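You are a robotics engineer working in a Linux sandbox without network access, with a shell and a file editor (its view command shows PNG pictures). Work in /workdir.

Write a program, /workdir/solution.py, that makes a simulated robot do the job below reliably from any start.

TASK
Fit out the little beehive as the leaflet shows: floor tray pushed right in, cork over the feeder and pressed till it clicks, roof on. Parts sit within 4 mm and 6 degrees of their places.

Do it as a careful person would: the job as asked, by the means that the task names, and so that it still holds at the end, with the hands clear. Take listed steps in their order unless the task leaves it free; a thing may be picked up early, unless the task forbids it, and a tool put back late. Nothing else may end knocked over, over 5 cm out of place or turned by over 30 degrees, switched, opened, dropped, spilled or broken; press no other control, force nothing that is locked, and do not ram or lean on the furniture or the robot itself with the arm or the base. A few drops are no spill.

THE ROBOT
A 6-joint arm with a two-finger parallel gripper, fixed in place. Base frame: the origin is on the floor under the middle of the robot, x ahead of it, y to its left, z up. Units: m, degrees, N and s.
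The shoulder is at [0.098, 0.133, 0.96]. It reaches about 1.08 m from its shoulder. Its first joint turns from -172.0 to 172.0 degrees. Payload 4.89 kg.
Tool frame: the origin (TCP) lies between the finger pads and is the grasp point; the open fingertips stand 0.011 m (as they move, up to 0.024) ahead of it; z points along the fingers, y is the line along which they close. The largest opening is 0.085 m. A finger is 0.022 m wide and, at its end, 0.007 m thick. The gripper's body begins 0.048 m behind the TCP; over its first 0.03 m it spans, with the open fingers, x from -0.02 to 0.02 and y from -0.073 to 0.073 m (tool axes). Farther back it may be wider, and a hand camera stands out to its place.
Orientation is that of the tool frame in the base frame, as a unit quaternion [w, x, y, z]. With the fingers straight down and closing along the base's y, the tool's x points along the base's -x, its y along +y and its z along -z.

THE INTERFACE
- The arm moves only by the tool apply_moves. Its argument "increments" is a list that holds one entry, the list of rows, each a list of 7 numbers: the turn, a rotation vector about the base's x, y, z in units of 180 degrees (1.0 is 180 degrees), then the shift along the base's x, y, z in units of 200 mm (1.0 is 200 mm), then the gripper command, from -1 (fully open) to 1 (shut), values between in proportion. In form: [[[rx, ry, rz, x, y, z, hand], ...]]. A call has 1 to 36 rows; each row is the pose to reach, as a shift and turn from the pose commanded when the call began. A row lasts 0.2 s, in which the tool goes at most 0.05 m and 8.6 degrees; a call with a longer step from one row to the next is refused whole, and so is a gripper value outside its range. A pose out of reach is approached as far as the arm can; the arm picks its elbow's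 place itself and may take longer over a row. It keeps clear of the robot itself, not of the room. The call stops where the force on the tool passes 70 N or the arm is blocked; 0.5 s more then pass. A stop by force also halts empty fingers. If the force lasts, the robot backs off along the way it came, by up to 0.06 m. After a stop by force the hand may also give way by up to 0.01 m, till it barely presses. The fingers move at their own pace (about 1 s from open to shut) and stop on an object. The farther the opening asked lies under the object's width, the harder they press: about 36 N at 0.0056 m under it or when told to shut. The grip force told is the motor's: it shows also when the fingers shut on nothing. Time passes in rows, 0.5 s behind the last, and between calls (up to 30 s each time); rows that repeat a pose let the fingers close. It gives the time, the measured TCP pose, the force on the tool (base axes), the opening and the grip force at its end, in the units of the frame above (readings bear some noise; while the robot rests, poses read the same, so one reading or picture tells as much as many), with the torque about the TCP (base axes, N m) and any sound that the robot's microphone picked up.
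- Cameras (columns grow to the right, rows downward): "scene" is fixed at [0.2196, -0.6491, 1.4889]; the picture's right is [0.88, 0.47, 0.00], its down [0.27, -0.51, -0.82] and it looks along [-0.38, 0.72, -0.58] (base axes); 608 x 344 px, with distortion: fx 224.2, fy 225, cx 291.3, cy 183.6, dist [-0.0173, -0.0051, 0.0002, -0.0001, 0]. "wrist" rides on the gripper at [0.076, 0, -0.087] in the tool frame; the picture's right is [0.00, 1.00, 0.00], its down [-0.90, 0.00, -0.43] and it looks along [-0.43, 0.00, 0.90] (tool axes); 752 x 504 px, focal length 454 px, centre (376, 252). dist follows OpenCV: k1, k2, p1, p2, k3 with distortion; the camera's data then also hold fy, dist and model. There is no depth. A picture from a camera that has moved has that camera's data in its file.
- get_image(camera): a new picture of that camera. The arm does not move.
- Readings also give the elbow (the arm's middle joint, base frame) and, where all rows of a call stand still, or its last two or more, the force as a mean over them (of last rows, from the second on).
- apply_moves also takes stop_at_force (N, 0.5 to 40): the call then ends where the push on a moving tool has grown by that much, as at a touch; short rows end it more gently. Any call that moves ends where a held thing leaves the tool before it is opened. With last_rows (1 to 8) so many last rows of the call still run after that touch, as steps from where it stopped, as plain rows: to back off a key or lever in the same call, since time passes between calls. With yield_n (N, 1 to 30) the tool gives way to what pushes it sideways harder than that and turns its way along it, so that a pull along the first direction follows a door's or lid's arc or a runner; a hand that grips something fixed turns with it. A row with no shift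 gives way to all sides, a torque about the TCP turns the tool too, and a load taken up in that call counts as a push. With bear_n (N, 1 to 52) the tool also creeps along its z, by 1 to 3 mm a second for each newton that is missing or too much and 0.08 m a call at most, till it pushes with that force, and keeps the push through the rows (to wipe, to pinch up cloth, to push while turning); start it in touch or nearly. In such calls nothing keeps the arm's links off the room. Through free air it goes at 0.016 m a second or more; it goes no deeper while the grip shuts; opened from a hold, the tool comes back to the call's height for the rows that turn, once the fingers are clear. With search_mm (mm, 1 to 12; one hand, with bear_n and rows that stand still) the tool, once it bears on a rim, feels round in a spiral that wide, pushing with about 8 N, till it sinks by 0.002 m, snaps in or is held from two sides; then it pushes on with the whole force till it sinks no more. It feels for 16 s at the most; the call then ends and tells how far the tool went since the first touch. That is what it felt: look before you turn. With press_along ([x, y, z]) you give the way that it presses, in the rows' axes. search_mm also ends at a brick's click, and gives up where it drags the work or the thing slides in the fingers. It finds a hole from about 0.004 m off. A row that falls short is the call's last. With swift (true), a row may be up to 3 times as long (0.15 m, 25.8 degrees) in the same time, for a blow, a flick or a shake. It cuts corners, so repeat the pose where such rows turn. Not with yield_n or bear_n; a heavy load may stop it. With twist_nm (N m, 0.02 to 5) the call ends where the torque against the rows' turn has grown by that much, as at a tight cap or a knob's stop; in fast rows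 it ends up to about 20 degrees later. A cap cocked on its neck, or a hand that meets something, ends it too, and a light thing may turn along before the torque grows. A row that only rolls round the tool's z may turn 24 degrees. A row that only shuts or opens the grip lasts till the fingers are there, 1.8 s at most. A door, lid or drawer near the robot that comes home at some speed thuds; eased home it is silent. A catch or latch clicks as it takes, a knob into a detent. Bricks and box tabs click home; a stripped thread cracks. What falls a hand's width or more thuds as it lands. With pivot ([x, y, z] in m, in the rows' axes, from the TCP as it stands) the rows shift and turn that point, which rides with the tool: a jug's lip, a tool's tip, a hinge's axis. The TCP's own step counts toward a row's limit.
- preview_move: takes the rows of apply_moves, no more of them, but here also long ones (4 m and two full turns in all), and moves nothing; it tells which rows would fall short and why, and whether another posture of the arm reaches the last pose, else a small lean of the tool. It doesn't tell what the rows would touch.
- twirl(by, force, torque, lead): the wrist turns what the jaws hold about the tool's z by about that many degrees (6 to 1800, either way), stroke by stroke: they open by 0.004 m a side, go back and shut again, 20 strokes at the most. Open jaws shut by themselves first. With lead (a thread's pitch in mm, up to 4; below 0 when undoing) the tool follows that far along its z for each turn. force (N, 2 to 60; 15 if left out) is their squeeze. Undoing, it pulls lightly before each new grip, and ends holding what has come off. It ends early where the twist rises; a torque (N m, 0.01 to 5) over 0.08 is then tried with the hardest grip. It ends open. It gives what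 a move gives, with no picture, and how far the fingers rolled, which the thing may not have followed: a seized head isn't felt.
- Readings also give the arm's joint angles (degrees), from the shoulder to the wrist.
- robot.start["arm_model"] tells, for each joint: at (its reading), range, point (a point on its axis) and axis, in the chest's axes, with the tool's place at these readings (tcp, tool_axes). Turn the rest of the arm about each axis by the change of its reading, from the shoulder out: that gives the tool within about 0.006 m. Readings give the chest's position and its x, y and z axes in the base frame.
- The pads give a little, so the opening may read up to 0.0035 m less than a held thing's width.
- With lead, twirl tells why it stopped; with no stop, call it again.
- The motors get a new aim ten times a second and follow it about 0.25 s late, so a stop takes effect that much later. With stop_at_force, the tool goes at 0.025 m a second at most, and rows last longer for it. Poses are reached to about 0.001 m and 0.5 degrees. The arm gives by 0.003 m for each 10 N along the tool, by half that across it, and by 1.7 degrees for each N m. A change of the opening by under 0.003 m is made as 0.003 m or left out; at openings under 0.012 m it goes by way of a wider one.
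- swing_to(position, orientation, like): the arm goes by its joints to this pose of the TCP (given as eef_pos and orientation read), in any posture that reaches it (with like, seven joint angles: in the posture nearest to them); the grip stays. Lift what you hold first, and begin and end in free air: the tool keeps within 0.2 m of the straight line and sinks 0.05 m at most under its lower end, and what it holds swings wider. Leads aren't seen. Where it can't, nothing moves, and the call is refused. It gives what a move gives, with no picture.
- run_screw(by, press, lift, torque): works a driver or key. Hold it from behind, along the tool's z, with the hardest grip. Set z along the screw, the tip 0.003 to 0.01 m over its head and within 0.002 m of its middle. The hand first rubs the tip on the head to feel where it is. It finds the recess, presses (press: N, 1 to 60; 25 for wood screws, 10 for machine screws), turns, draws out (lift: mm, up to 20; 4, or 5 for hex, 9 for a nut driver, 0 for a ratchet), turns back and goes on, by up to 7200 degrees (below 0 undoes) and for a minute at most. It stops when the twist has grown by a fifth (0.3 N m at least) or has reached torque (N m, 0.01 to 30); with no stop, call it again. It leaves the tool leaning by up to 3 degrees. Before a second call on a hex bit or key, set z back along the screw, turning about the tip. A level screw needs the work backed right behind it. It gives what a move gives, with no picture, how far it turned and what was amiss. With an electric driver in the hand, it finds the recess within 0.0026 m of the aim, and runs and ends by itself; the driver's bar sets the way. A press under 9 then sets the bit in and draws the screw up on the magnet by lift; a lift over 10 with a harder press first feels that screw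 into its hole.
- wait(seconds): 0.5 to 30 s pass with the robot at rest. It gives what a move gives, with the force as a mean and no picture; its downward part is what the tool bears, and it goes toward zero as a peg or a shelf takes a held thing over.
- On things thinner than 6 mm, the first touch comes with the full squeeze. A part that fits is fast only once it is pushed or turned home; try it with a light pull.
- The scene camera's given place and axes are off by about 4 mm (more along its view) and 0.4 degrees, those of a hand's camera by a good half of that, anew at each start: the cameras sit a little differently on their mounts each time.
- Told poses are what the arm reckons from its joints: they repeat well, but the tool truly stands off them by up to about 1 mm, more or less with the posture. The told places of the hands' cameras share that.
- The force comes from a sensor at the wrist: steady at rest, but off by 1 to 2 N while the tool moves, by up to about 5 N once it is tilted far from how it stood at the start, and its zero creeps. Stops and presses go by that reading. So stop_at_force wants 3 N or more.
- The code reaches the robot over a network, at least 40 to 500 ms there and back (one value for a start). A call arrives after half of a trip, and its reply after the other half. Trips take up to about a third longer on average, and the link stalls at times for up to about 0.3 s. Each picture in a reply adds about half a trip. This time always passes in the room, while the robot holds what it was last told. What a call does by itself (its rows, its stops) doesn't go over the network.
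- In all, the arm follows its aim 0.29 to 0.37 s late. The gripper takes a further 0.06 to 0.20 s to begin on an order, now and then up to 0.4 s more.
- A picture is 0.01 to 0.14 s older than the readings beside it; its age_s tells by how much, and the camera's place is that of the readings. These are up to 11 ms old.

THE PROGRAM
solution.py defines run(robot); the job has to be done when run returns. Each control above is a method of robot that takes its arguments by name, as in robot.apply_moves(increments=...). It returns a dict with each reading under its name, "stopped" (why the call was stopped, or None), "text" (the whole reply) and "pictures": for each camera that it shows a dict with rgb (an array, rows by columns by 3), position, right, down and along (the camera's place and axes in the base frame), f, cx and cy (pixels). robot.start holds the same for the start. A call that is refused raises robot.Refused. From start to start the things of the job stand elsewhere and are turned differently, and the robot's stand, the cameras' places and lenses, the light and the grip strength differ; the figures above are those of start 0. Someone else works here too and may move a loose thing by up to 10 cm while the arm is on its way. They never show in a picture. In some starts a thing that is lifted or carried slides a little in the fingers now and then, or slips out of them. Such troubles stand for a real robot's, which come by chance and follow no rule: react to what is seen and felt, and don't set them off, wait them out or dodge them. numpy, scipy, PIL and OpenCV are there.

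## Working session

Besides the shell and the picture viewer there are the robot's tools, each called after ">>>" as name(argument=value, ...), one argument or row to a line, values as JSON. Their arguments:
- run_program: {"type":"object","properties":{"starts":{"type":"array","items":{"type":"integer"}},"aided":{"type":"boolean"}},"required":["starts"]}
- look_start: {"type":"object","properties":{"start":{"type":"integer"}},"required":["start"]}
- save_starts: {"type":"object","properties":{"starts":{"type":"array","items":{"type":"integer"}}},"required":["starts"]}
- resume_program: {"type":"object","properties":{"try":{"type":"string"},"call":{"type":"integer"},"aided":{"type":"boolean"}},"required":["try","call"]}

Start 0 reads:
time: 0.0
eef_pos: [0.6312, -0.0255, 1.1141]
orientation: [0.0, -0.001, 1.0, 0.0]
force: [0.0, 0.0, 0.0]
moment: [0.0, 0.0, 0.0]
opening: 0.085
gripper_force: 0.1
joint angles: [-16.1, 8.8, 0.0, 84.7, 93.5, 90.0, -16.2]
elbow: [0.1241, -0.0109, 1.38]
chest position: [0.0, -0.0001, 0.9601]
chest axes: [[1.0, 0.0002, 0.0], [-0.0002, 1.0, 0.0], [0.0, 0.0, 1.0]]
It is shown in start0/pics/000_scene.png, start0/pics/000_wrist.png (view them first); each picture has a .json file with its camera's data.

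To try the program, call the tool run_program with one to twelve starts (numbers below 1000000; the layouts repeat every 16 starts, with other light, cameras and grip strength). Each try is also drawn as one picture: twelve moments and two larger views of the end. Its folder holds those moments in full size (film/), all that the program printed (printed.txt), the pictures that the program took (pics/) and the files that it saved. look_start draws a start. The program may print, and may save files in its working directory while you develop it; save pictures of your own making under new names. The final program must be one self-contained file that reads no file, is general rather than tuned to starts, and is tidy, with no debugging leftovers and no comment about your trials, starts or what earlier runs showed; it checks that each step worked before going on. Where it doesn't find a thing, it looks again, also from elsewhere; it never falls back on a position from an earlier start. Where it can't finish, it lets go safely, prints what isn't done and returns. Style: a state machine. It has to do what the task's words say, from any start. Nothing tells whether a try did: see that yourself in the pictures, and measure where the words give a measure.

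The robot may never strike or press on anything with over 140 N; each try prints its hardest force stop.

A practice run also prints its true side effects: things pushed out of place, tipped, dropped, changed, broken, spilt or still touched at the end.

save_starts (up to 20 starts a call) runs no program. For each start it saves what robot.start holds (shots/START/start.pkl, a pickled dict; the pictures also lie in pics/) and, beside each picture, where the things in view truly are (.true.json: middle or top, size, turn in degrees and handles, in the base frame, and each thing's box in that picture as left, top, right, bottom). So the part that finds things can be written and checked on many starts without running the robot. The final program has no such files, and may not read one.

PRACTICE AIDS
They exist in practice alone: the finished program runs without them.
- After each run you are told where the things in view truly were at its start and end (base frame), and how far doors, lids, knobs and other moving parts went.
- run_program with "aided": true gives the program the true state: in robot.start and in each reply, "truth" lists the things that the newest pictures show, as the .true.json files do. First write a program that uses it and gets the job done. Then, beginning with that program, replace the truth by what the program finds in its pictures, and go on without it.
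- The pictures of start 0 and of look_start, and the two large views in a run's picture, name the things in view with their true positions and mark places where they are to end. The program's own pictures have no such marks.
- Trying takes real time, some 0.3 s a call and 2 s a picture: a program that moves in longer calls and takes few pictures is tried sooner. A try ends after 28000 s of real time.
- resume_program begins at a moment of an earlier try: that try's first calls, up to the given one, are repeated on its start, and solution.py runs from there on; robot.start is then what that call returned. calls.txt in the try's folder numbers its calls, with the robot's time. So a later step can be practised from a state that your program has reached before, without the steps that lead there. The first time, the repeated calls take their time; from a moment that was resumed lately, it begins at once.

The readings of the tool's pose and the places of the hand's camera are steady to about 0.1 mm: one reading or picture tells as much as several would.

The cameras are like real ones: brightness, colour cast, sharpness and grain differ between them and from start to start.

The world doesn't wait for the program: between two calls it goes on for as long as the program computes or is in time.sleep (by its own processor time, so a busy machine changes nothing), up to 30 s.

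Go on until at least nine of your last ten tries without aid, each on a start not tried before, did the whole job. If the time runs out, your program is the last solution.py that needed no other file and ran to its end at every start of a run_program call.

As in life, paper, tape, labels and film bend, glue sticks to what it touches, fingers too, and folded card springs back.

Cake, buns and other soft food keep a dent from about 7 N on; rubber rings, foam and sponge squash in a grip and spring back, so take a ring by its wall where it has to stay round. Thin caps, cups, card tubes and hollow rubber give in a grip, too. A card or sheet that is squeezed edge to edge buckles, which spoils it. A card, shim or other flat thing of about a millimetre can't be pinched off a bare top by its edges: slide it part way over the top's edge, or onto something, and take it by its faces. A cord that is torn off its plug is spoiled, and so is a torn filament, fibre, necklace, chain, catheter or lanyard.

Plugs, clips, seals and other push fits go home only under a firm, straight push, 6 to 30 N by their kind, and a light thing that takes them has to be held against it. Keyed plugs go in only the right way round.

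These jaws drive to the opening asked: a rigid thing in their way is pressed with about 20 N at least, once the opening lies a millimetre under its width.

```bash
cd /workdir; ls -laR . | head -50; cat start0/pics/*.json; nproc; python3 --version
```

```text
.:
total 16
drwxr-xr-x  4 agent agent 4096 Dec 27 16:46 .
drwxr-xr-x 22 root  root  4096 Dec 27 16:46 ..
drwxr-xr-x  2 agent agent 4096 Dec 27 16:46 pics
drwxr-xr-x  3 agent agent 4096 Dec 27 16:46 start0

./pics:
total 8
drwxr-xr-x 2 agent agent 4096 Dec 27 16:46 .
drwxr-xr-x 4 agent agent 4096 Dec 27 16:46 ..

./start0:
total 12
drwxr-xr-x 3 agent agent 4096 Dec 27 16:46 .
drwxr-xr-x 4 agent agent 4096 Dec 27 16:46 ..
drwxr-xr-x 2 agent agent 4096 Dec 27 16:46 pics

./start0/pics:
total 828
drwxr-xr-x 2 agent agent   4096 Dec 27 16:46 .
drwxr-xr-x 3 agent agent   4096 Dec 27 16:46 ..
-rw-r--r-- 1 agent agent    278 Jan  1  1970 000_scene.json
-rw-r--r-- 1 agent agent 317004 Jan  1  1970 000_scene.png
-rw-r--r-- 1 agent agent    194 Jan  1  1970 000_wrist.json
-rw-r--r-- 1 agent agent 507937 Jan  1  1970 000_wrist.png
{"position": [0.2196, -0.6491, 1.4889], "right": [0.8833, 0.4688, 0.0], "down": [0.2711, -0.5108, -0.8158], "along": [-0.3824, 0.7206, -0.5783], "f": 224.2, "cx": 291.3, "cy": 183.6, "fy": 225.0, "dist": [-0.0173, -0.0051, 0.0002, -0.0001, 0], "model": "radial", "age_s": 0.048}{"position": [0.5554, -0.0254, 1.201], "right": [-0.001, 1.0, 0.0021], "down": [0.9032, 0.0001, 0.4291], "along": [0.4291, 0.0024, -0.9032], "f": 454.2, "cx": 376.0, "cy": 252.0, "age_s": 0.036}2
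Python 3.13.15
```

View /workdir/start0/pics/000_scene.png

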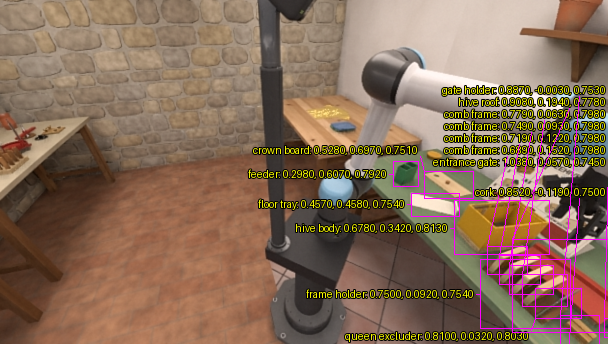

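View /workdir/start0/pics/000_wrist.png

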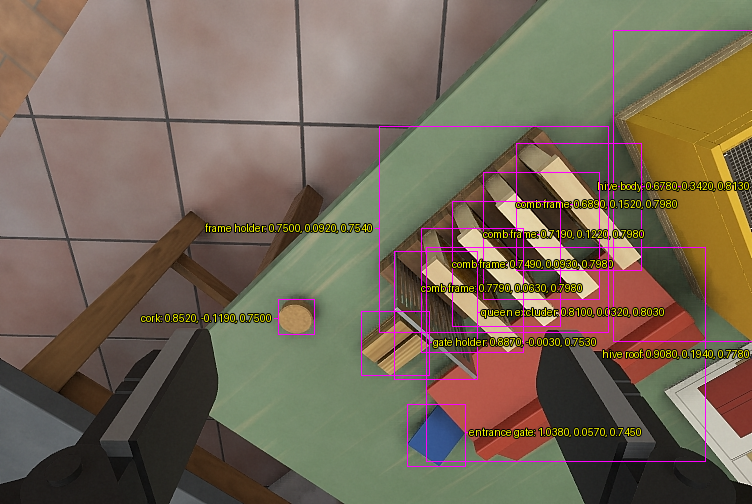

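>>> save_starts(
  starts=[0,1,2,3,4,5,6,7,8,9,10,11,12,13,14,15],
)

```text
shots/0: start.pkl, pics/000_scene.true.json, pics/000_wrist.true.json
shots/1: start.pkl, pics/000_scene.true.json, pics/000_wrist.true.json
shots/2: start.pkl, pics/000_scene.true.json, pics/000_wrist.true.json
shots/3: start.pkl, pics/000_scene.true.json, pics/000_wrist.true.json
shots/4: start.pkl, pics/000_scene.true.json, pics/000_wrist.true.json
shots/5: start.pkl, pics/000_scene.true.json, pics/000_wrist.true.json
shots/6: start.pkl, pics/000_scene.true.json, pics/000_wrist.true.json
shots/7: start.pkl, pics/000_scene.true.json, pics/000_wrist.true.json
shots/8: start.pkl, pics/000_scene.true.json, pics/000_wrist.true.json
shots/9: start.pkl, pics/000_scene.true.json, pics/000_wrist.true.json
shots/10: start.pkl, pics/000_scene.true.json, pics/000_wrist.true.json
shots/11: start.pkl, pics/000_scene.true.json, pics/000_wrist.true.json
shots/12: start.pkl, pics/000_scene.true.json, pics/000_wrist.true.json
shots/13: start.pkl, pics/000_scene.true.json, pics/000_wrist.true.json
shots/14: start.pkl, pics/000_scene.true.json, pics/000_wrist.true.json
shots/15: start.pkl, pics/000_scene.true.json, pics/000_wrist.true.json
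```

>>> look_start(
  start=1,
)

```text
time: 0.0
eef_pos: [0.5359, 0.3316, 1.1103]
orientation: [0.0, 0.0, 1.0, 0.001]
force: [0.0, 0.0, 0.0]
moment: [0.0, 0.0, 0.0]
opening: 0.0852
gripper_force: 0.0
joint angles: [21.5, 9.9, 0.0, 84.0, 93.9, 89.9, 21.5]
elbow: [0.125, 0.033, 1.379]
chest position: [0.0, 0.0001, 0.96]
chest axes: [[1.0, 0.0002, 0.0], [-0.0002, 1.0, 0.0], [0.0, 0.0, 1.0]]
pictures: runs/002_start1/pics/000_scene.png, runs/002_start1/pics/000_wrist.png
```

```bash
cd /workdir; ls -R shots/0 runs; cat shots/0/pics/*.true.json; python3 -c "
import pickle
d=pickle.load(open('shots/0/start.pkl','rb'))
for k,v in d.items():
    if k=='pictures':
        for c,p in v.items(): print(c,{a:(b if a!='rgb' else b.shape) for a,b in p.items()})
    else: print(k,v)
"
```

```text
runs:
002_start1

runs/002_start1:
pics

runs/002_start1/pics:
000_scene.json
000_scene.png
000_wrist.json
000_wrist.png

shots/0:
pics
start.pkl

shots/0/pics:
000_scene.json
000_scene.png
000_scene.true.json
000_wrist.json
000_wrist.png
000_wrist.true.json
{"time_s": 0.0, "things": [{"name": "hive body", "centre": [0.678, 0.342, 0.813], "size": [0.244, 0.166, 0.146], "yaw": -145.0, "tilt": 0, "foot_top_z": [0.74, 0.886], "box": [454, 200, 549, 254]}, {"name": "floor tray", "centre": [0.457, 0.458, 0.754], "size": [0.21, 0.11, 0.028], "yaw": -175.0, "tilt": 0, "foot_top_z": [0.74, 0.768], "box": [411, 193, 459, 216]}, {"name": "entrance gate", "centre": [1.038, 0.057, 0.745], "size": [0.06, 0.026, 0.072], "yaw": 47.0, "tilt": 67, "foot_top_z": [0.719, 0.771], "box": [604, 318, 621, 337]}, {"name": "queen excluder", "centre": [0.81, 0.032, 0.803], "size": [0.004, 0.111, 0.111], "yaw": -45.0, "tilt": 2, "foot_top_z": [0.748, 0.859], "box": [535, 288, 581, 318]}, {"name": "feeder", "centre":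 [0.298, 0.607, 0.792], "size": [0.055, 0.109, 0.104], "yaw": 149.0, "tilt": 0, "foot_top_z": [0.74, 0.844], "box": [393, 161, 418, 186]}, {"name": "comb frame", "centre": [0.689, 0.152, 0.798], "size": [0.018, 0.122, 0.1], "yaw": -45.0, "tilt": 0, "foot_top_z": [0.748, 0.848], "box": [487, 246, 527, 274]}, {"name": "comb frame", "centre": [0.719, 0.122, 0.798], "size": [0.018, 0.122, 0.1], "yaw": -45.0, "tilt": 0, "foot_top_z": [0.748, 0.848], "box": [499, 255, 540, 284]}, {"name": "comb frame", "centre": [0.749, 0.093, 0.798], "size": [0.018, 0.122, 0.1], "yaw": -45.0, "tilt": 0, "foot_top_z": [0.748, 0.848], "box": [509, 265, 553, 294]}, {"name": "comb frame", "centre": [0.779, 0.063, 0.798], "size": [0.018, 0.122, 0.1], "yaw": -45.0, "tilt": 0, "foot_top_z": [0.748, 0.848], "box": [522, 274, 567, 306]}, {"name": "crown board", "centre": [0.528, 0.697, 0.751], "size": [0.23, 0.122, 0.022], "yaw": 134.0, "tilt": 0, "foot_top_z": [0.74, 0.762], "box": [424, 171, 473, 198]}, {"name": "hive roof", "centre": [0.908, 0.194, 0.778], "size": [0.276, 0.176, 0.076], "yaw": 137.0, "tilt": 0, "foot_top_z": [0.74, 0.816], "box": [512, 239, 627, 332]}, {"name": "cork", "centre": [0.852, -0.119, 0.75], "size": [0.04, 0.04, 0.019], "yaw": 36.0, "tilt": 0, "foot_top_z": [0.74, 0.759], "box": [568, 354, 590, 375]}, {"name": "frame holder", "centre": [0.75, 0.092, 0.754], "size": [0.215, 0.11, 0.028], "yaw": -45.0, "tilt": 0, "foot_top_z": [0.74, 0.768], "box": [480, 259, 570, 328]}, {"name": "gate holder", "centre": [0.887, -0.003, 0.753], "size": [0.05, 0.064, 0.026], "yaw": 45.0, "tilt": 0, "foot_top_z": [0.74, 0.766], "box": [560, 315, 599, 348]}]}{"time_s": 0.0, "things": [{"name": "hive body", "centre": [0.678, 0.342, 0.813], "size": [0.244, 0.166, 0.146], "yaw": -145.0, "tilt": 0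, "foot_top_z": [0.74, 0.886], "box": [613, 30, 752, 341]}, {"name": "floor tray", "centre": [0.457, 0.458, 0.754], "size": [0.21, 0.11, 0.028], "yaw": -175.0, "tilt": 0, "foot_top_z": [0.74, 0.768]}, {"name": "entrance gate", "centre": [1.038, 0.057, 0.745], "size": [0.06, 0.026, 0.072], "yaw": 47.0, "tilt": 67, "foot_top_z": [0.719, 0.771], "box": [407, 404, 465, 466]}, {"name": "queen excluder", "centre": [0.81, 0.032, 0.803], "size": [0.004, 0.111, 0.111], "yaw": -45.0, "tilt": 2, "foot_top_z": [0.748, 0.859], "box": [394, 251, 477, 379]}, {"name": "feeder", "centre": [0.298, 0.607, 0.792], "size": [0.055, 0.109, 0.104], "yaw": 149.0, "tilt": 0, "foot_top_z": [0.74, 0.844]}, {"name": "comb frame", "centre": [0.689, 0.152, 0.798], "size": [0.018, 0.122, 0.1], "yaw": -45.0, "tilt": 0, "foot_top_z": [0.748, 0.848], "box": [516, 143, 641, 270]}, {"name": "comb frame", "centre": [0.719, 0.122, 0.798], "size": [0.018, 0.122, 0.1], "yaw": -45.0, "tilt": 0, "foot_top_z": [0.748, 0.848], "box": [483, 172, 599, 299]}, {"name": "comb frame", "centre": [0.749, 0.093, 0.798], "size": [0.018, 0.122, 0.1], "yaw": -45.0, "tilt": 0, "foot_top_z": [0.748, 0.848], "box": [452, 201, 560, 326]}, {"name": "comb frame", "centre": [0.779, 0.063, 0.798], "size": [0.018, 0.122, 0.1], "yaw": -45.0, "tilt": 0, "foot_top_z": [0.748, 0.848], "box": [421, 228, 523, 352]}, {"name": "crown board", "centre": [0.528, 0.697, 0.751], "size": [0.23, 0.122, 0.022], "yaw": 134.0, "tilt": 0, "foot_top_z": [0.74, 0.762]}, {"name": "hive roof", "centre": [0.908, 0.194, 0.778], "size": [0.276, 0.176, 0.076], "yaw": 137.0, "tilt": 0, "foot_top_z": [0.74, 0.816], "box": [426, 247, 705, 461]}, {"name": "cork", "centre": [0.852, -0.119, 0.75], "size": [0.04, 0.04, 0.019], "yaw": 36.0, "tilt": 0, "foot_top_z": [0.74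, 0.759], "box": [278, 299, 314, 334]}, {"name": "frame holder", "centre": [0.75, 0.092, 0.754], "size": [0.215, 0.11, 0.028], "yaw": -45.0, "tilt": 0, "foot_top_z": [0.74, 0.768], "box": [379, 126, 608, 332]}, {"name": "gate holder", "centre": [0.887, -0.003, 0.753], "size": [0.05, 0.064, 0.026], "yaw": 45.0, "tilt": 0, "foot_top_z": [0.74, 0.766], "box": [361, 311, 429, 375]}]}stopped None
text time: 0.0
eef_pos: [0.6312, -0.0255, 1.1141]
orientation: [0.0, -0.001, 1.0, 0.0]
force: [0.0, 0.0, 0.0]
moment: [0.0, 0.0, 0.0]
opening: 0.085
gripper_force: 0.1
joint angles: [-16.1, 8.8, 0.0, 84.7, 93.5, 90.0, -16.2]
elbow: [0.1241, -0.0109, 1.38]
chest position: [0.0, -0.0001, 0.9601]
chest axes: [[1.0, 0.0002, 0.0], [-0.0002, 1.0, 0.0], [0.0, 0.0, 1.0]]
time 0.0
eef_pos [0.6312, -0.0255, 1.1141]
orientation [0.0, -0.001, 1.0, 0.0]
force [0.0, 0.0, 0.0]
moment [0.0, 0.0, 0.0]
opening 0.085
gripper_force 0.1
joint angles [-16.1, 8.8, 0.0, 84.7, 93.5, 90.0, -16.2]
elbow [0.1241, -0.0109, 1.38]
chest position [0.0, -0.0001, 0.9601]
chest axes [[1.0, 0.0002, 0.0], [-0.0002, 1.0, 0.0], [0.0, 0.0, 1.0]]
scene {'position': array([ 0.2196, -0.6491,  1.4889]), 'right': array([0.8833, 0.4688, 0.    ]), 'down': array([ 0.2711, -0.5108, -0.8158]), 'along': array([-0.3824,  0.7206, -0.5783]), 'f': 224.2, 'cx': 291.3, 'cy': 183.6, 'fy': 225.0, 'dist': array([-0.0173, -0.0051,  0.0002, -0.0001,  0.    ]), 'model': 'radial', 'age_s': 0.048, 'rgb': (344, 608, 3)}
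wrist {'position': array([ 0.5554, -0.0254,  1.201 ]), 'right': array([-0.001 ,  1.    ,  0.0021]), 'down': array([9.032e-01, 1.000e-04, 4.291e-01]), 'along': array([ 0.4291,  0.0024, -0.9032]), 'f': 454.2, 'cx': 376.0, 'cy': 252.0, 'age_s': 0.036, 'rgb': (504, 752, 3)}
arm_model {'at': [-16.13, 8.76, 0.0, 84.73, 93.48, 90.0, -16.17], 'range': [[-170.0, 170.0], [-95.0, 112.0], [0.0, 0.0], [2.0, 164.0], [-66.0, 273.0], [-170.0, 170.0], [-175.0, 175.0]], 'point': [[0.06, 0.0, 0.0], [0.0983, 0.1326, 0.0], [0.0983, 0.1326, 0.0], [0.1241, -0.0113, 0.42], [0.5, -0.1199, 0.3961], [0.5353, 0.0021, 0.3961], [0.6313, -0.0257, 0.2961]], 'axis': [[0.0, 0.0, 1.0], [0.2777, 0.9607, 0.0], [0.0, 0.0, 0.0], [0.2777, 0.9607, 0.0], [-0.2777, -0.9607, 0.0], [-0.9607, 0.2777, 0.0003], [-0.0003, 0.0001, -1.0]], 'slides': [False, False, False, False, False, False, False], 'tcp': [0.6313, -0.0257, 0.1541], 'tool_axes': [[-1.0, -0.0007, 0.0003], [-0.0007, 1.0, 0.0001], [-0.0003, 0.0001, -1.0]]}
```

View /workdir/runs/002_start1/pics/000_scene.png

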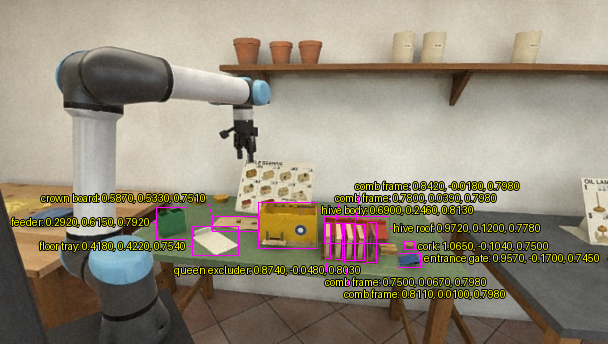

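View /workdir/runs/002_start1/pics/000_wrist.png

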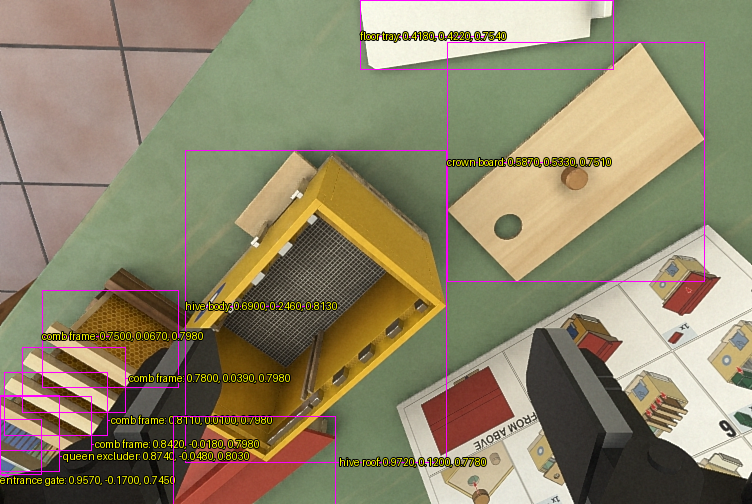

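```bash
cd /workdir; mkdir -p tmp; cat > tmp/m.py <<'E'
import pickle,json,numpy as np,cv2
from PIL import Image
ims=[];ws=[]
for s in range(16):
    d=pickle.load(open(f'shots/{s}/start.pkl','rb'))
    ims.append(d['pictures']['scene']['rgb']); ws.append(d['pictures']['wrist']['rgb'])
    print('== start',s,d['eef_pos'],d['orientation'],d['joint angles'],d['chest position'],ims[-1].shape,ws[-1].shape, d['pictures']['wrist']['f'], d['pictures']['scene']['position'], d['pictures']['scene']['f'])
    T={}
    for c in ('scene','wrist'):
        for t in json.load(open(f'shots/{s}/pics/000_{c}.true.json'))['things']:
            T[(t['name'],tuple(t['centre']))]=t
    for k,t in sorted(T.items()): print('   ',t['name'].ljust(16),t['centre'],t['size'],t['yaw'],t['tilt'],t['foot_top_z'],{a:b for a,b in t.items() if a not in('name','centre','size','yaw','tilt','foot_top_z','box')} or '')
def grid(ims,n):
    return np.vstack([np.hstack(ims[i:i+n]) for i in range(0,len(ims),n)])
Image.fromarray(grid(ims[:8],2)).save('tmp/sc0.png');Image.fromarray(grid(ims[8:],2)).save('tmp/sc1.png')
for i in range(4): Image.fromarray(grid(ws[4*i:4*i+4],2)).save(f'tmp/w{i}.png')
E
python3 tmp/m.py
```

```text
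== start 0 [0.6312, -0.0255, 1.1141] [0.0, -0.001, 1.0, 0.0] [-16.1, 8.8, 0.0, 84.7, 93.5, 90.0, -16.2] [0.0, -0.0001, 0.9601] (344, 608, 3) (504, 752, 3) 454.2 [ 0.2196 -0.6491  1.4889] 224.2
    comb frame       [0.689, 0.152, 0.798] [0.018, 0.122, 0.1] -45.0 0 [0.748, 0.848] 
    comb frame       [0.719, 0.122, 0.798] [0.018, 0.122, 0.1] -45.0 0 [0.748, 0.848] 
    comb frame       [0.749, 0.093, 0.798] [0.018, 0.122, 0.1] -45.0 0 [0.748, 0.848] 
    comb frame       [0.779, 0.063, 0.798] [0.018, 0.122, 0.1] -45.0 0 [0.748, 0.848] 
    cork             [0.852, -0.119, 0.75] [0.04, 0.04, 0.019] 36.0 0 [0.74, 0.759] 
    crown board      [0.528, 0.697, 0.751] [0.23, 0.122, 0.022] 134.0 0 [0.74, 0.762] 
    entrance gate    [1.038, 0.057, 0.745] [0.06, 0.026, 0.072] 47.0 67 [0.719, 0.771] 
    feeder           [0.298, 0.607, 0.792] [0.055, 0.109, 0.104] 149.0 0 [0.74, 0.844] 
    floor tray       [0.457, 0.458, 0.754] [0.21, 0.11, 0.028] -175.0 0 [0.74, 0.768] 
    frame holder     [0.75, 0.092, 0.754] [0.215, 0.11, 0.028] -45.0 0 [0.74, 0.768] 
    gate holder      [0.887, -0.003, 0.753] [0.05, 0.064, 0.026] 45.0 0 [0.74, 0.766] 
    hive body        [0.678, 0.342, 0.813] [0.244, 0.166, 0.146] -145.0 0 [0.74, 0.886] 
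    hive roof        [0.908, 0.194, 0.778] [0.276, 0.176, 0.076] 137.0 0 [0.74, 0.816] 
    queen excluder   [0.81, 0.032, 0.803] [0.004, 0.111, 0.111] -45.0 2 [0.748, 0.859] 
== start 1 [0.5359, 0.3316, 1.1103] [0.0, 0.0, 1.0, 0.001] [21.5, 9.9, 0.0, 84.0, 93.9, 89.9, 21.5] [0.0, 0.0001, 0.96] (344, 608, 3) (504, 752, 3) 454.2 [ 0.0507 -0.6491  1.3294] 277.0
    comb frame       [0.75, 0.067, 0.798] [0.018, 0.122, 0.1] -43.0 0 [0.748, 0.848] 
    comb frame       [0.78, 0.039, 0.798] [0.018, 0.122, 0.1] -43.0 0 [0.748, 0.848] 
    comb frame       [0.811, 0.01, 0.798] [0.018, 0.122, 0.1] -43.0 0 [0.748, 0.848] 
    comb frame       [0.842, -0.018, 0.798] [0.018, 0.122, 0.1] -43.0 0 [0.748, 0.848] 
    cork             [1.065, -0.104, 0.75] [0.04, 0.04, 0.019] 36.0 0 [0.74, 0.759] 
    crown board      [0.587, 0.533, 0.751] [0.23, 0.122, 0.022] -45.0 0 [0.74, 0.762] 
    entrance gate    [0.957, -0.17, 0.745] [0.06, 0.026, 0.072] 42.0 67 [0.719, 0.771] 
    feeder           [0.292, 0.615, 0.792] [0.055, 0.109, 0.104] 101.0 0 [0.74, 0.844] 
    floor tray       [0.418, 0.422, 0.754] [0.21, 0.11, 0.028] -82.0 0 [0.74, 0.768] 
    hive body        [0.69, 0.246, 0.813] [0.244, 0.166, 0.146] -42.0 0 [0.74, 0.886] 
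    hive roof        [0.972, 0.12, 0.778] [0.276, 0.176, 0.076] -44.0 0 [0.74, 0.816] 
    queen excluder   [0.874, -0.048, 0.803] [0.004, 0.111, 0.111] -43.0 2 [0.748, 0.859] 
== start 2 [0.5432, 0.1387, 1.0773] [0.0, -0.001, 1.0, 0.0] [0.5, -0.3, 0.0, 100.0, 99.7, 90.0, 0.5] [0.0, 0.0, 0.96] (344, 608, 3) (504, 752, 3) 454.2 [ 0.22   -0.4986  1.4879] 299.0
    comb frame       [0.605, 0.078, 0.798] [0.018, 0.122, 0.1] -52.0 0 [0.748, 0.848] 
    comb frame       [0.631, 0.045, 0.798] [0.018, 0.122, 0.1] -52.0 0 [0.748, 0.848] 
    comb frame       [0.657, 0.012, 0.798] [0.018, 0.122, 0.1] -52.0 0 [0.748, 0.848] 
    comb frame       [0.683, -0.021, 0.798] [0.018, 0.122, 0.1] -52.0 0 [0.748, 0.848] 
    cork             [0.959, -0.121, 0.75] [0.04, 0.04, 0.019] -171.0 0 [0.74, 0.759] 
    crown board      [0.435, 0.57, 0.751] [0.23, 0.122, 0.022] 147.0 0 [0.74, 0.762] 
    entrance gate    [0.84, -0.232, 0.745] [0.06, 0.026, 0.072] 137.0 67 [0.719, 0.771] 
    feeder           [0.192, 0.641, 0.792] [0.055, 0.109, 0.104] 75.0 0 [0.74, 0.844] 
    floor tray       [0.318, 0.373, 0.754] [0.21, 0.11, 0.028] -57.0 0 [0.74, 0.768] 
    frame holder     [0.658, 0.011, 0.754] [0.215, 0.11, 0.028] -52.0 0 [0.74, 0.768] 
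    hive body        [0.525, 0.225, 0.813] [0.244, 0.166, 0.146] -132.0 0 [0.74, 0.886] 
    hive roof        [0.864, 0.104, 0.778] [0.276, 0.176, 0.076] -36.0 0 [0.74, 0.816] 
    queen excluder   [0.71, -0.056, 0.803] [0.004, 0.111, 0.111] -52.0 2 [0.748, 0.859] 
== start 3 [0.4905, -0.1596, 1.0353] [0.0, 0.0, 1.0, 0.0] [-37.3, -5.2, 0.0, 110.9, 105.7, 90.0, -37.3] [-0.0001, 0.0002, 0.9602] (344, 608, 3) (504, 752, 3) 454.2 [ 0.2211 -0.6495  1.3293] 224.2
    comb frame       [0.749, -0.071, 0.798] [0.018, 0.122, 0.1] -47.0 0 [0.748, 0.848] 
    comb frame       [0.778, -0.102, 0.798] [0.018, 0.122, 0.1] -47.0 0 [0.748, 0.848] 
    comb frame       [0.806, -0.133, 0.798] [0.018, 0.122, 0.1] -47.0 0 [0.748, 0.848] 
    comb frame       [0.835, -0.164, 0.798] [0.018, 0.122, 0.1] -47.0 0 [0.748, 0.848] 
    cork             [0.871, -0.299, 0.75] [0.04, 0.04, 0.019] 108.0 0 [0.74, 0.759] 
    crown board      [0.588, 0.409, 0.751] [0.23, 0.122, 0.022] -49.0 0 [0.74, 0.762] 
    entrance gate    [0.984, -0.328, 0.745] [0.06, 0.026, 0.072] -30.0 67 [0.719, 0.771] 
    feeder           [0.429, 0.542, 0.792] [0.055, 0.109, 0.104] -99.0 0 [0.74, 0.844] 
    floor tray       [0.445, 0.264, 0.754] [0.21, 0.11, 0.028] 74.0 0 [0.74, 0.768] 
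    frame holder     [0.807, -0.133, 0.754] [0.215, 0.11, 0.028] -47.0 0 [0.74, 0.768] 
    hive body        [0.673, 0.097, 0.813] [0.244, 0.166, 0.146] -48.0 0 [0.74, 0.886] 
    hive roof        [1.046, -0.008, 0.778] [0.276, 0.176, 0.076] 45.0 0 [0.74, 0.816] 
    queen excluder   [0.865, -0.196, 0.803] [0.004, 0.111, 0.111] -47.0 2 [0.748, 0.859] 
== start 4 [0.5196, -0.3087, 1.1057] [0.0, 0.0, 1.0, 0.0] [-47.9, 6.3, 0.0, 88.8, 95.1, 90.0, -47.9] [0.0, 0.0, 0.9601] (344, 608, 3) (504, 752, 3) 454.2 [0.4003 0.4995 1.4886] 226.4
    comb frame       [0.672, -0.065, 0.798] [0.018, 0.122, 0.1] -44.0 0 [0.748, 0.848] 
    comb frame       [0.702, -0.094, 0.798] [0.018, 0.122, 0.1] -44.0 0 [0.748, 0.848] 
    comb frame       [0.732, -0.123, 0.798] [0.018, 0.122, 0.1] -44.0 0 [0.748, 0.848] 
    comb frame       [0.763, -0.152, 0.798] [0.018, 0.122, 0.1] -44.0 0 [0.748, 0.848] 
    cork             [0.929, -0.293, 0.75] [0.04, 0.04, 0.019] 81.0 0 [0.74, 0.759] 
    crown board      [0.57, 0.392, 0.751] [0.23, 0.122, 0.022] 139.0 0 [0.74, 0.762] 
    entrance gate    [0.995, -0.172, 0.745] [0.06, 0.026, 0.072] 44.0 67 [0.719, 0.771] 
    feeder           [0.405, 0.514, 0.792] [0.055, 0.109, 0.104] 9.0 0 [0.74, 0.844] 
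    floor tray       [0.407, 0.249, 0.754] [0.21, 0.11, 0.028] -117.0 0 [0.74, 0.768] 
    hive body        [0.658, 0.134, 0.813] [0.244, 0.166, 0.146] 38.0 0 [0.74, 0.886] 
    hive roof        [0.888, 0.006, 0.778] [0.276, 0.176, 0.076] -45.0 0 [0.74, 0.816] 
    queen excluder   [0.794, -0.183, 0.803] [0.004, 0.111, 0.111] -44.0 2 [0.748, 0.859] 
== start 5 [0.3717, 0.4504, 1.0997] [0.0, 0.0, 1.0, 0.0] [41.2, 5.6, 0.0, 90.5, 96.0, 90.0, 41.2] [-0.0001, 0.0, 0.9599] (344, 608, 3) (504, 752, 3) 454.2 [ 0.0508 -0.6492  1.3292] 305.5
    comb frame       [0.766, 0.008, 0.798] [0.018, 0.122, 0.1] -44.0 0 [0.748, 0.848] 
    comb frame       [0.796, -0.021, 0.798] [0.018, 0.122, 0.1] -44.0 0 [0.748, 0.848] 
    comb frame       [0.826, -0.051, 0.798] [0.018, 0.122, 0.1] -44.0 0 [0.748, 0.848] 
    comb frame       [0.856, -0.08, 0.798] [0.018, 0.122, 0.1] -44.0 0 [0.748, 0.848] 
    cork             [0.858, -0.229, 0.75] [0.04, 0.04, 0.019] 95.0 0 [0.74, 0.759] 
    crown board      [0.589, 0.491, 0.751] [0.23, 0.122, 0.022] -37.0 0 [0.74, 0.762] 
    entrance gate    [0.965, -0.221, 0.753] [0.06, 0.026, 0.072] 35.0 90 [0.723, 0.782] 
    feeder           [0.399, 0.608, 0.792] [0.055, 0.109, 0.104] 107.0 0 [0.74, 0.844] 
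    floor tray       [0.448, 0.37, 0.754] [0.21, 0.11, 0.028] 130.0 0 [0.74, 0.768] 
    hive body        [0.692, 0.183, 0.813] [0.244, 0.166, 0.146] -49.0 0 [0.74, 0.886] 
    hive roof        [0.979, 0.041, 0.778] [0.276, 0.176, 0.076] -45.0 0 [0.74, 0.816] 
    queen excluder   [0.888, -0.111, 0.803] [0.004, 0.111, 0.111] -44.0 2 [0.748, 0.859] 
== start 6 [0.5422, 0.1408, 1.0851] [0.0, 0.0, 1.0, 0.0] [0.8, -0.5, 0.0, 99.0, 98.5, 90.0, 0.8] [-0.0, 0.0, 0.9601] (344, 608, 3) (504, 752, 3) 454.2 [ 0.221  -0.4994  1.4892] 256.2
    comb frame       [0.643, 0.005, 0.798] [0.018, 0.122, 0.1] -37.0 0 [0.748, 0.848] 
    comb frame       [0.676, -0.021, 0.798] [0.018, 0.122, 0.1] -37.0 0 [0.748, 0.848] 
    comb frame       [0.71, -0.046, 0.798] [0.018, 0.122, 0.1] -37.0 0 [0.748, 0.848] 
    comb frame       [0.743, -0.071, 0.798] [0.018, 0.122, 0.1] -37.0 0 [0.748, 0.848] 
    cork             [0.864, -0.277, 0.75] [0.04, 0.04, 0.019] 71.0 0 [0.74, 0.759] 
    crown board      [0.476, 0.577, 0.751] [0.23, 0.122, 0.022] -35.0 0 [0.74, 0.762] 
    entrance gate    [0.928, -0.134, 0.751] [0.06, 0.026, 0.072] 30.0 81 [0.72, 0.781] 
    feeder           [0.311, 0.517, 0.792] [0.055, 0.109, 0.104] 20.0 0 [0.74, 0.844] 
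    floor tray       [0.399, 0.319, 0.754] [0.21, 0.11, 0.028] 129.0 0 [0.74, 0.768] 
    frame holder     [0.711, -0.047, 0.754] [0.215, 0.11, 0.028] -37.0 0 [0.74, 0.768] 
    hive body        [0.607, 0.196, 0.813] [0.244, 0.166, 0.146] -127.0 0 [0.74, 0.886] 
    hive roof        [0.987, -0.011, 0.778] [0.276, 0.176, 0.076] 138.0 0 [0.74, 0.816] 
    queen excluder   [0.778, -0.098, 0.803] [0.004, 0.111, 0.111] -37.0 2 [0.748, 0.859] 
== start 7 [0.3602, 0.3161, 1.0472] [0.001, -0.001, 1.0, -0.002] [28.6, -9.0, 0.0, 112.4, 103.4, 90.2, 28.5] [0.0, 0.0, 0.96] (344, 608, 3) (504, 752, 3) 454.2 [ 0.0506 -0.4994  1.4888] 303.6
    comb frame       [0.654, 0.046, 0.798] [0.018, 0.122, 0.1] -45.0 0 [0.748, 0.848] 
    comb frame       [0.684, 0.016, 0.798] [0.018, 0.122, 0.1] -45.0 0 [0.748, 0.848] 
    comb frame       [0.713, -0.013, 0.798] [0.018, 0.122, 0.1] -45.0 0 [0.748, 0.848] 
    comb frame       [0.743, -0.043, 0.798] [0.018, 0.122, 0.1] -45.0 0 [0.748, 0.848] 
    cork             [0.943, -0.086, 0.75] [0.04, 0.04, 0.019] 158.0 0 [0.74, 0.759] 
    crown board      [0.485, 0.499, 0.751] [0.23, 0.122, 0.022] -36.0 0 [0.74, 0.762] 
    entrance gate    [0.836, -0.215, 0.745] [0.06, 0.026, 0.072] 54.0 67 [0.719, 0.771] 
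    feeder           [0.202, 0.518, 0.792] [0.055, 0.109, 0.104] 124.0 0 [0.74, 0.844] 
    floor tray       [0.309, 0.388, 0.754] [0.21, 0.11, 0.028] 98.0 0 [0.74, 0.768] 
    hive body        [0.574, 0.202, 0.813] [0.244, 0.166, 0.146] 69.0 0 [0.74, 0.886] 
    hive roof        [0.855, 0.084, 0.778] [0.276, 0.176, 0.076] -44.0 0 [0.74, 0.816] 
    queen excluder   [0.774, -0.074, 0.803] [0.004, 0.111, 0.111] -45.0 2 [0.748, 0.859] 
== start 8 [0.3777, 0.3832, 1.0824] [0.001, -0.001, 1.0, 0.001] [34.7, -1.1, 0.0, 100.0, 99.0, 90.0, 34.6] [-0.0003, -0.0, 0.9601] (344, 608, 3) (504, 752, 3) 454.2 [ 0.0509 -0.4997  1.4889] 244.6
    comb frame       [0.602, 0.006, 0.798] [0.018, 0.122, 0.1] -54.0 0 [0.748, 0.848] 
    comb frame       [0.627, -0.028, 0.798] [0.018, 0.122, 0.1] -54.0 0 [0.748, 0.848] 
    comb frame       [0.651, -0.062, 0.798] [0.018, 0.122, 0.1] -54.0 0 [0.748, 0.848] 
    comb frame       [0.676, -0.096, 0.798] [0.018, 0.122, 0.1] -54.0 0 [0.748, 0.848] 
    cork             [0.723, -0.222, 0.75] [0.04, 0.04, 0.019] 133.0 0 [0.74, 0.759] 
    crown board      [0.481, 0.465, 0.751] [0.23, 0.122, 0.022] -40.0 0 [0.74, 0.762] 
    entrance gate    [0.821, -0.231, 0.751] [0.06, 0.026, 0.072] -64.0 83 [0.721, 0.782] 
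    feeder           [0.214, 0.47, 0.792] [0.055, 0.109, 0.104] -51.0 0 [0.74, 0.844] 
    floor tray       [0.335, 0.322, 0.754] [0.21, 0.11, 0.028] 163.0 0 [0.74, 0.768] 
    hive body        [0.512, 0.167, 0.813] [0.244, 0.166, 0.146] -130.0 0 [0.74, 0.886] 
    hive roof        [0.839, 0.063, 0.778] [0.276, 0.176, 0.076] -43.0 0 [0.74, 0.816] 
    queen excluder   [0.702, -0.132, 0.803] [0.004, 0.111, 0.111] -54.0 2 [0.748, 0.859] 
== start 9 [0.3475, 0.2817, 1.082] [0.0, 0.0, 1.0, 0.0] [25.0, -15.0, 0.0, 111.8, 96.8, 90.0, 24.9] [-0.0001, -0.0001, 0.9601] (344, 608, 3) (504, 752, 3) 454.2 [ 0.22   -0.649   1.3289] 272.3
    comb frame       [0.71, -0.021, 0.798] [0.018, 0.122, 0.1] -42.0 0 [0.748, 0.848] 
    comb frame       [0.742, -0.049, 0.798] [0.018, 0.122, 0.1] -42.0 0 [0.748, 0.848] 
    comb frame       [0.773, -0.077, 0.798] [0.018, 0.122, 0.1] -42.0 0 [0.748, 0.848] 
    comb frame       [0.805, -0.105, 0.798] [0.018, 0.122, 0.1] -42.0 0 [0.748, 0.848] 
    cork             [0.77, -0.224, 0.75] [0.04, 0.04, 0.019] -168.0 0 [0.74, 0.759] 
    crown board      [0.63, 0.507, 0.751] [0.23, 0.122, 0.022] 52.0 0 [0.74, 0.762] 
    entrance gate    [1.047, -0.279, 0.745] [0.06, 0.026, 0.072] 134.0 67 [0.719, 0.771] 
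    feeder           [0.392, 0.581, 0.792] [0.055, 0.109, 0.104] -102.0 0 [0.74, 0.844] 
    floor tray       [0.4, 0.324, 0.754] [0.21, 0.11, 0.028] -79.0 0 [0.74, 0.768] 
    hive body        [0.673, 0.188, 0.813] [0.244, 0.166, 0.146] 74.0 0 [0.74, 0.886] 
    hive roof        [0.951, 0.01, 0.778] [0.276, 0.176, 0.076] -41.0 0 [0.74, 0.816] 
    queen excluder   [0.838, -0.134, 0.803] [0.004, 0.111, 0.111] -42.0 2 [0.748, 0.859] 
== start 10 [0.3147, 0.3225, 1.0312] [0.0, 0.0, 1.0, 0.0] [32.7, -12.2, 0.0, 117.3, 105.1, 90.0, 32.7] [0.0001, -0.0, 0.9599] (344, 608, 3) (504, 752, 3) 454.2 [ 0.2205 -0.6489  1.3294] 264.2
    comb frame       [0.688, 0.042, 0.798] [0.018, 0.122, 0.1] -46.0 0 [0.748, 0.848] 
    comb frame       [0.717, 0.012, 0.798] [0.018, 0.122, 0.1] -46.0 0 [0.748, 0.848] 
    comb frame       [0.746, -0.018, 0.798] [0.018, 0.122, 0.1] -46.0 0 [0.748, 0.848] 
    comb frame       [0.776, -0.048, 0.798] [0.018, 0.122, 0.1] -46.0 0 [0.748, 0.848] 
    cork             [0.859, -0.144, 0.75] [0.04, 0.04, 0.019] 111.0 0 [0.74, 0.759] 
    crown board      [0.552, 0.514, 0.751] [0.23, 0.122, 0.022] -49.0 0 [0.74, 0.762] 
    entrance gate    [0.939, -0.197, 0.745] [0.06, 0.026, 0.072] 45.0 67 [0.719, 0.771] 
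    feeder           [0.198, 0.514, 0.792] [0.055, 0.109, 0.104] -97.0 0 [0.74, 0.844] 
    floor tray       [0.37, 0.413, 0.754] [0.21, 0.11, 0.028] 82.0 0 [0.74, 0.768] 
    hive body        [0.664, 0.239, 0.813] [0.244, 0.166, 0.146] -148.0 0 [0.74, 0.886] 
    hive roof        [1.028, 0.071, 0.778] [0.276, 0.176, 0.076] -117.0 0 [0.74, 0.816] 
    queen excluder   [0.806, -0.08, 0.803] [0.004, 0.111, 0.111] -46.0 2 [0.748, 0.859] 
== start 11 [0.2896, 0.4845, 1.0281] [0.001, 0.0, 1.0, 0.0] [50.2, 5.9, 0.0, 100.8, 106.8, 90.0, 50.1] [0.0, 0.0001, 0.96] (344, 608, 3) (504, 752, 3) 454.2 [ 0.0507 -0.6495  1.4889] 262.9
    comb frame       [0.654, -0.025, 0.798] [0.018, 0.122, 0.1] -45.0 0 [0.748, 0.848] 
    comb frame       [0.684, -0.054, 0.798] [0.018, 0.122, 0.1] -45.0 0 [0.748, 0.848] 
    comb frame       [0.713, -0.084, 0.798] [0.018, 0.122, 0.1] -45.0 0 [0.748, 0.848] 
    comb frame       [0.743, -0.114, 0.798] [0.018, 0.122, 0.1] -45.0 0 [0.748, 0.848] 
    cork             [0.684, -0.209, 0.75] [0.04, 0.04, 0.019] 163.0 0 [0.74, 0.759] 
    crown board      [0.437, 0.557, 0.751] [0.23, 0.122, 0.022] 130.0 0 [0.74, 0.762] 
    entrance gate    [0.885, -0.299, 0.745] [0.06, 0.026, 0.072] -120.0 67 [0.719, 0.771] 
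    feeder           [0.225, 0.548, 0.792] [0.055, 0.109, 0.104] -46.0 0 [0.74, 0.844] 
    floor tray       [0.309, 0.296, 0.754] [0.21, 0.11, 0.028] -41.0 0 [0.74, 0.768] 
    hive body        [0.59, 0.199, 0.813] [0.244, 0.166, 0.146] 54.0 0 [0.74, 0.886] 
    hive roof        [0.837, 0.048, 0.778] [0.276, 0.176, 0.076] -43.0 0 [0.74, 0.816] 
    queen excluder   [0.774, -0.145, 0.803] [0.004, 0.111, 0.111] -45.0 2 [0.748, 0.859] 
== start 12 [0.2131, 0.4982, 1.0492] [0.0, 0.0, 1.0, 0.0] [58.0, 3.1, 0.0, 100.7, 103.7, 90.0, 58.0] [-0.0, 0.0, 0.9599] (344, 608, 3) (504, 752, 3) 454.2 [ 0.0502 -0.6489  1.3292] 257.6
    comb frame       [0.689, 0.152, 0.798] [0.018, 0.122, 0.1] -45.0 0 [0.748, 0.848] 
    comb frame       [0.719, 0.122, 0.798] [0.018, 0.122, 0.1] -45.0 0 [0.748, 0.848] 
    comb frame       [0.749, 0.093, 0.798] [0.018, 0.122, 0.1] -45.0 0 [0.748, 0.848] 
    comb frame       [0.779, 0.063, 0.798] [0.018, 0.122, 0.1] -45.0 0 [0.748, 0.848] 
    cork             [0.928, -0.121, 0.75] [0.04, 0.04, 0.019] -112.0 0 [0.74, 0.759] 
    crown board      [0.51, 0.617, 0.751] [0.23, 0.122, 0.022] -40.0 0 [0.74, 0.762] 
    entrance gate    [0.674, 0.025, 0.745] [0.06, 0.026, 0.072] -62.0 67 [0.719, 0.771] 
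    feeder           [0.314, 0.706, 0.792] [0.055, 0.109, 0.104] -21.0 0 [0.74, 0.844] 
    floor tray       [0.393, 0.511, 0.754] [0.21, 0.11, 0.028] -36.0 0 [0.74, 0.768] 
    hive body        [0.58, 0.307, 0.813] [0.244, 0.166, 0.146] -43.0 0 [0.74, 0.886] 
    hive roof        [0.919, 0.209, 0.778] [0.276, 0.176, 0.076] -49.0 0 [0.74, 0.816] 
    queen excluder   [0.81, 0.032, 0.803] [0.004, 0.111, 0.111] -45.0 2 [0.748, 0.859] 
== start 13 [0.6428, 0.0538, 1.1222] [0.0, -0.001, 1.0, 0.0] [-8.0, 10.6, 0.0, 81.4, 92.0, 90.0, -8.1] [0.0002, 0.0, 0.9599] (344, 608, 3) (504, 752, 3) 454.2 [ 0.2208 -0.4993  1.3291] 291.0
    comb frame       [0.619, 0.081, 0.798] [0.018, 0.122, 0.1] -45.0 0 [0.748, 0.848] 
    comb frame       [0.648, 0.052, 0.798] [0.018, 0.122, 0.1] -45.0 0 [0.748, 0.848] 
    comb frame       [0.678, 0.022, 0.798] [0.018, 0.122, 0.1] -45.0 0 [0.748, 0.848] 
    comb frame       [0.708, -0.008, 0.798] [0.018, 0.122, 0.1] -45.0 0 [0.748, 0.848] 
    cork             [0.862, -0.132, 0.75] [0.04, 0.04, 0.019] 45.0 0 [0.74, 0.759] 
    crown board      [0.44, 0.66, 0.751] [0.23, 0.122, 0.022] -53.0 0 [0.74, 0.762] 
    entrance gate    [0.613, -0.063, 0.745] [0.06, 0.026, 0.072] 10.0 67 [0.719, 0.771] 
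    feeder           [0.241, 0.351, 0.792] [0.055, 0.109, 0.104] 56.0 0 [0.74, 0.844] 
    floor tray       [0.342, 0.45, 0.754] [0.21, 0.11, 0.028] -51.0 0 [0.74, 0.768] 
    frame holder     [0.679, 0.021, 0.754] [0.215, 0.11, 0.028] -45.0 0 [0.74, 0.768] 
    gate holder      [0.817, -0.074, 0.753] [0.05, 0.064, 0.026] 45.0 0 [0.74, 0.766] 
    hive body        [0.557, 0.288, 0.813] [0.244, 0.166, 0.146] 65.0 0 [0.74, 0.886] 
    hive roof        [0.923, 0.043, 0.778] [0.276, 0.176, 0.076] -55.0 0 [0.74, 0.816] 
    queen excluder   [0.739, -0.039, 0.803] [0.004, 0.111, 0.111] -45.0 2 [0.748, 0.859] 
== start 14 [0.3832, 0.4899, 1.0888] [0.0, -0.001, 1.0, 0.001] [43.4, 11.1, 0.0, 85.7, 96.9, 90.0, 43.3] [0.0001, -0.0, 0.96] (344, 608, 3) (504, 752, 3) 454.2 [ 0.0508 -0.6495  1.489 ] 267.3
    comb frame       [0.69, 0.039, 0.798] [0.018, 0.122, 0.1] -52.0 0 [0.748, 0.848] 
    comb frame       [0.716, 0.006, 0.798] [0.018, 0.122, 0.1] -52.0 0 [0.748, 0.848] 
    comb frame       [0.742, -0.027, 0.798] [0.018, 0.122, 0.1] -52.0 0 [0.748, 0.848] 
    comb frame       [0.768, -0.06, 0.798] [0.018, 0.122, 0.1] -52.0 0 [0.748, 0.848] 
    cork             [0.878, -0.274, 0.75] [0.04, 0.04, 0.019] 133.0 0 [0.74, 0.759] 
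    crown board      [0.509, 0.465, 0.751] [0.23, 0.122, 0.022] -43.0 0 [0.74, 0.762] 
    entrance gate    [0.651, -0.091, 0.745] [0.06, 0.026, 0.072] -76.0 67 [0.719, 0.771] 
    feeder           [0.35, 0.581, 0.792] [0.055, 0.109, 0.104] 48.0 0 [0.74, 0.844] 
    floor tray       [0.413, 0.349, 0.754] [0.21, 0.11, 0.028] -42.0 0 [0.74, 0.768] 
    hive body        [0.64, 0.191, 0.813] [0.244, 0.166, 0.146] 52.0 0 [0.74, 0.886] 
    hive roof        [0.966, 0.019, 0.778] [0.276, 0.176, 0.076] -45.0 0 [0.74, 0.816] 
    queen excluder   [0.795, -0.095, 0.803] [0.004, 0.111, 0.111] -52.0 2 [0.748, 0.859] 
== start 15 [0.5552, -0.2795, 1.0706] [0.0, 0.0, 1.0, -0.001] [-43.1, 9.0, 0.0, 90.9, 99.9, 90.0, -43.1] [0.0001, -0.0, 0.96] (344, 608, 3) (504, 752, 3) 454.2 [0.4004 0.4995 1.4886] 247.4
    comb frame       [0.751, -0.001, 0.798] [0.018, 0.122, 0.1] -42.0 0 [0.748, 0.848] 
    comb frame       [0.782, -0.029, 0.798] [0.018, 0.122, 0.1] -42.0 0 [0.748, 0.848] 
    comb frame       [0.813, -0.058, 0.798] [0.018, 0.122, 0.1] -42.0 0 [0.748, 0.848] 
    comb frame       [0.844, -0.086, 0.798] [0.018, 0.122, 0.1] -42.0 0 [0.748, 0.848] 
    cork             [0.953, -0.279, 0.75] [0.04, 0.04, 0.019] -34.0 0 [0.74, 0.759] 
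    crown board      [0.591, 0.493, 0.751] [0.23, 0.122, 0.022] -48.0 0 [0.74, 0.762] 
    entrance gate    [1.032, -0.19, 0.745] [0.06, 0.026, 0.072] 63.0 67 [0.719, 0.771] 
    feeder           [0.316, 0.456, 0.792] [0.055, 0.109, 0.104] -31.0 0 [0.74, 0.844] 
    floor tray       [0.47, 0.33, 0.754] [0.21, 0.11, 0.028] -105.0 0 [0.74, 0.768] 
    hive body        [0.678, 0.178, 0.813] [0.244, 0.166, 0.146] 130.0 0 [0.74, 0.886] 
    hive roof        [1.103, 0.058, 0.778] [0.276, 0.176, 0.076] -137.0 0 [0.74, 0.816] 
    queen excluder   [0.877, -0.116, 0.803] [0.004, 0.111, 0.111] -42.0 2 [0.748, 0.859] 
```

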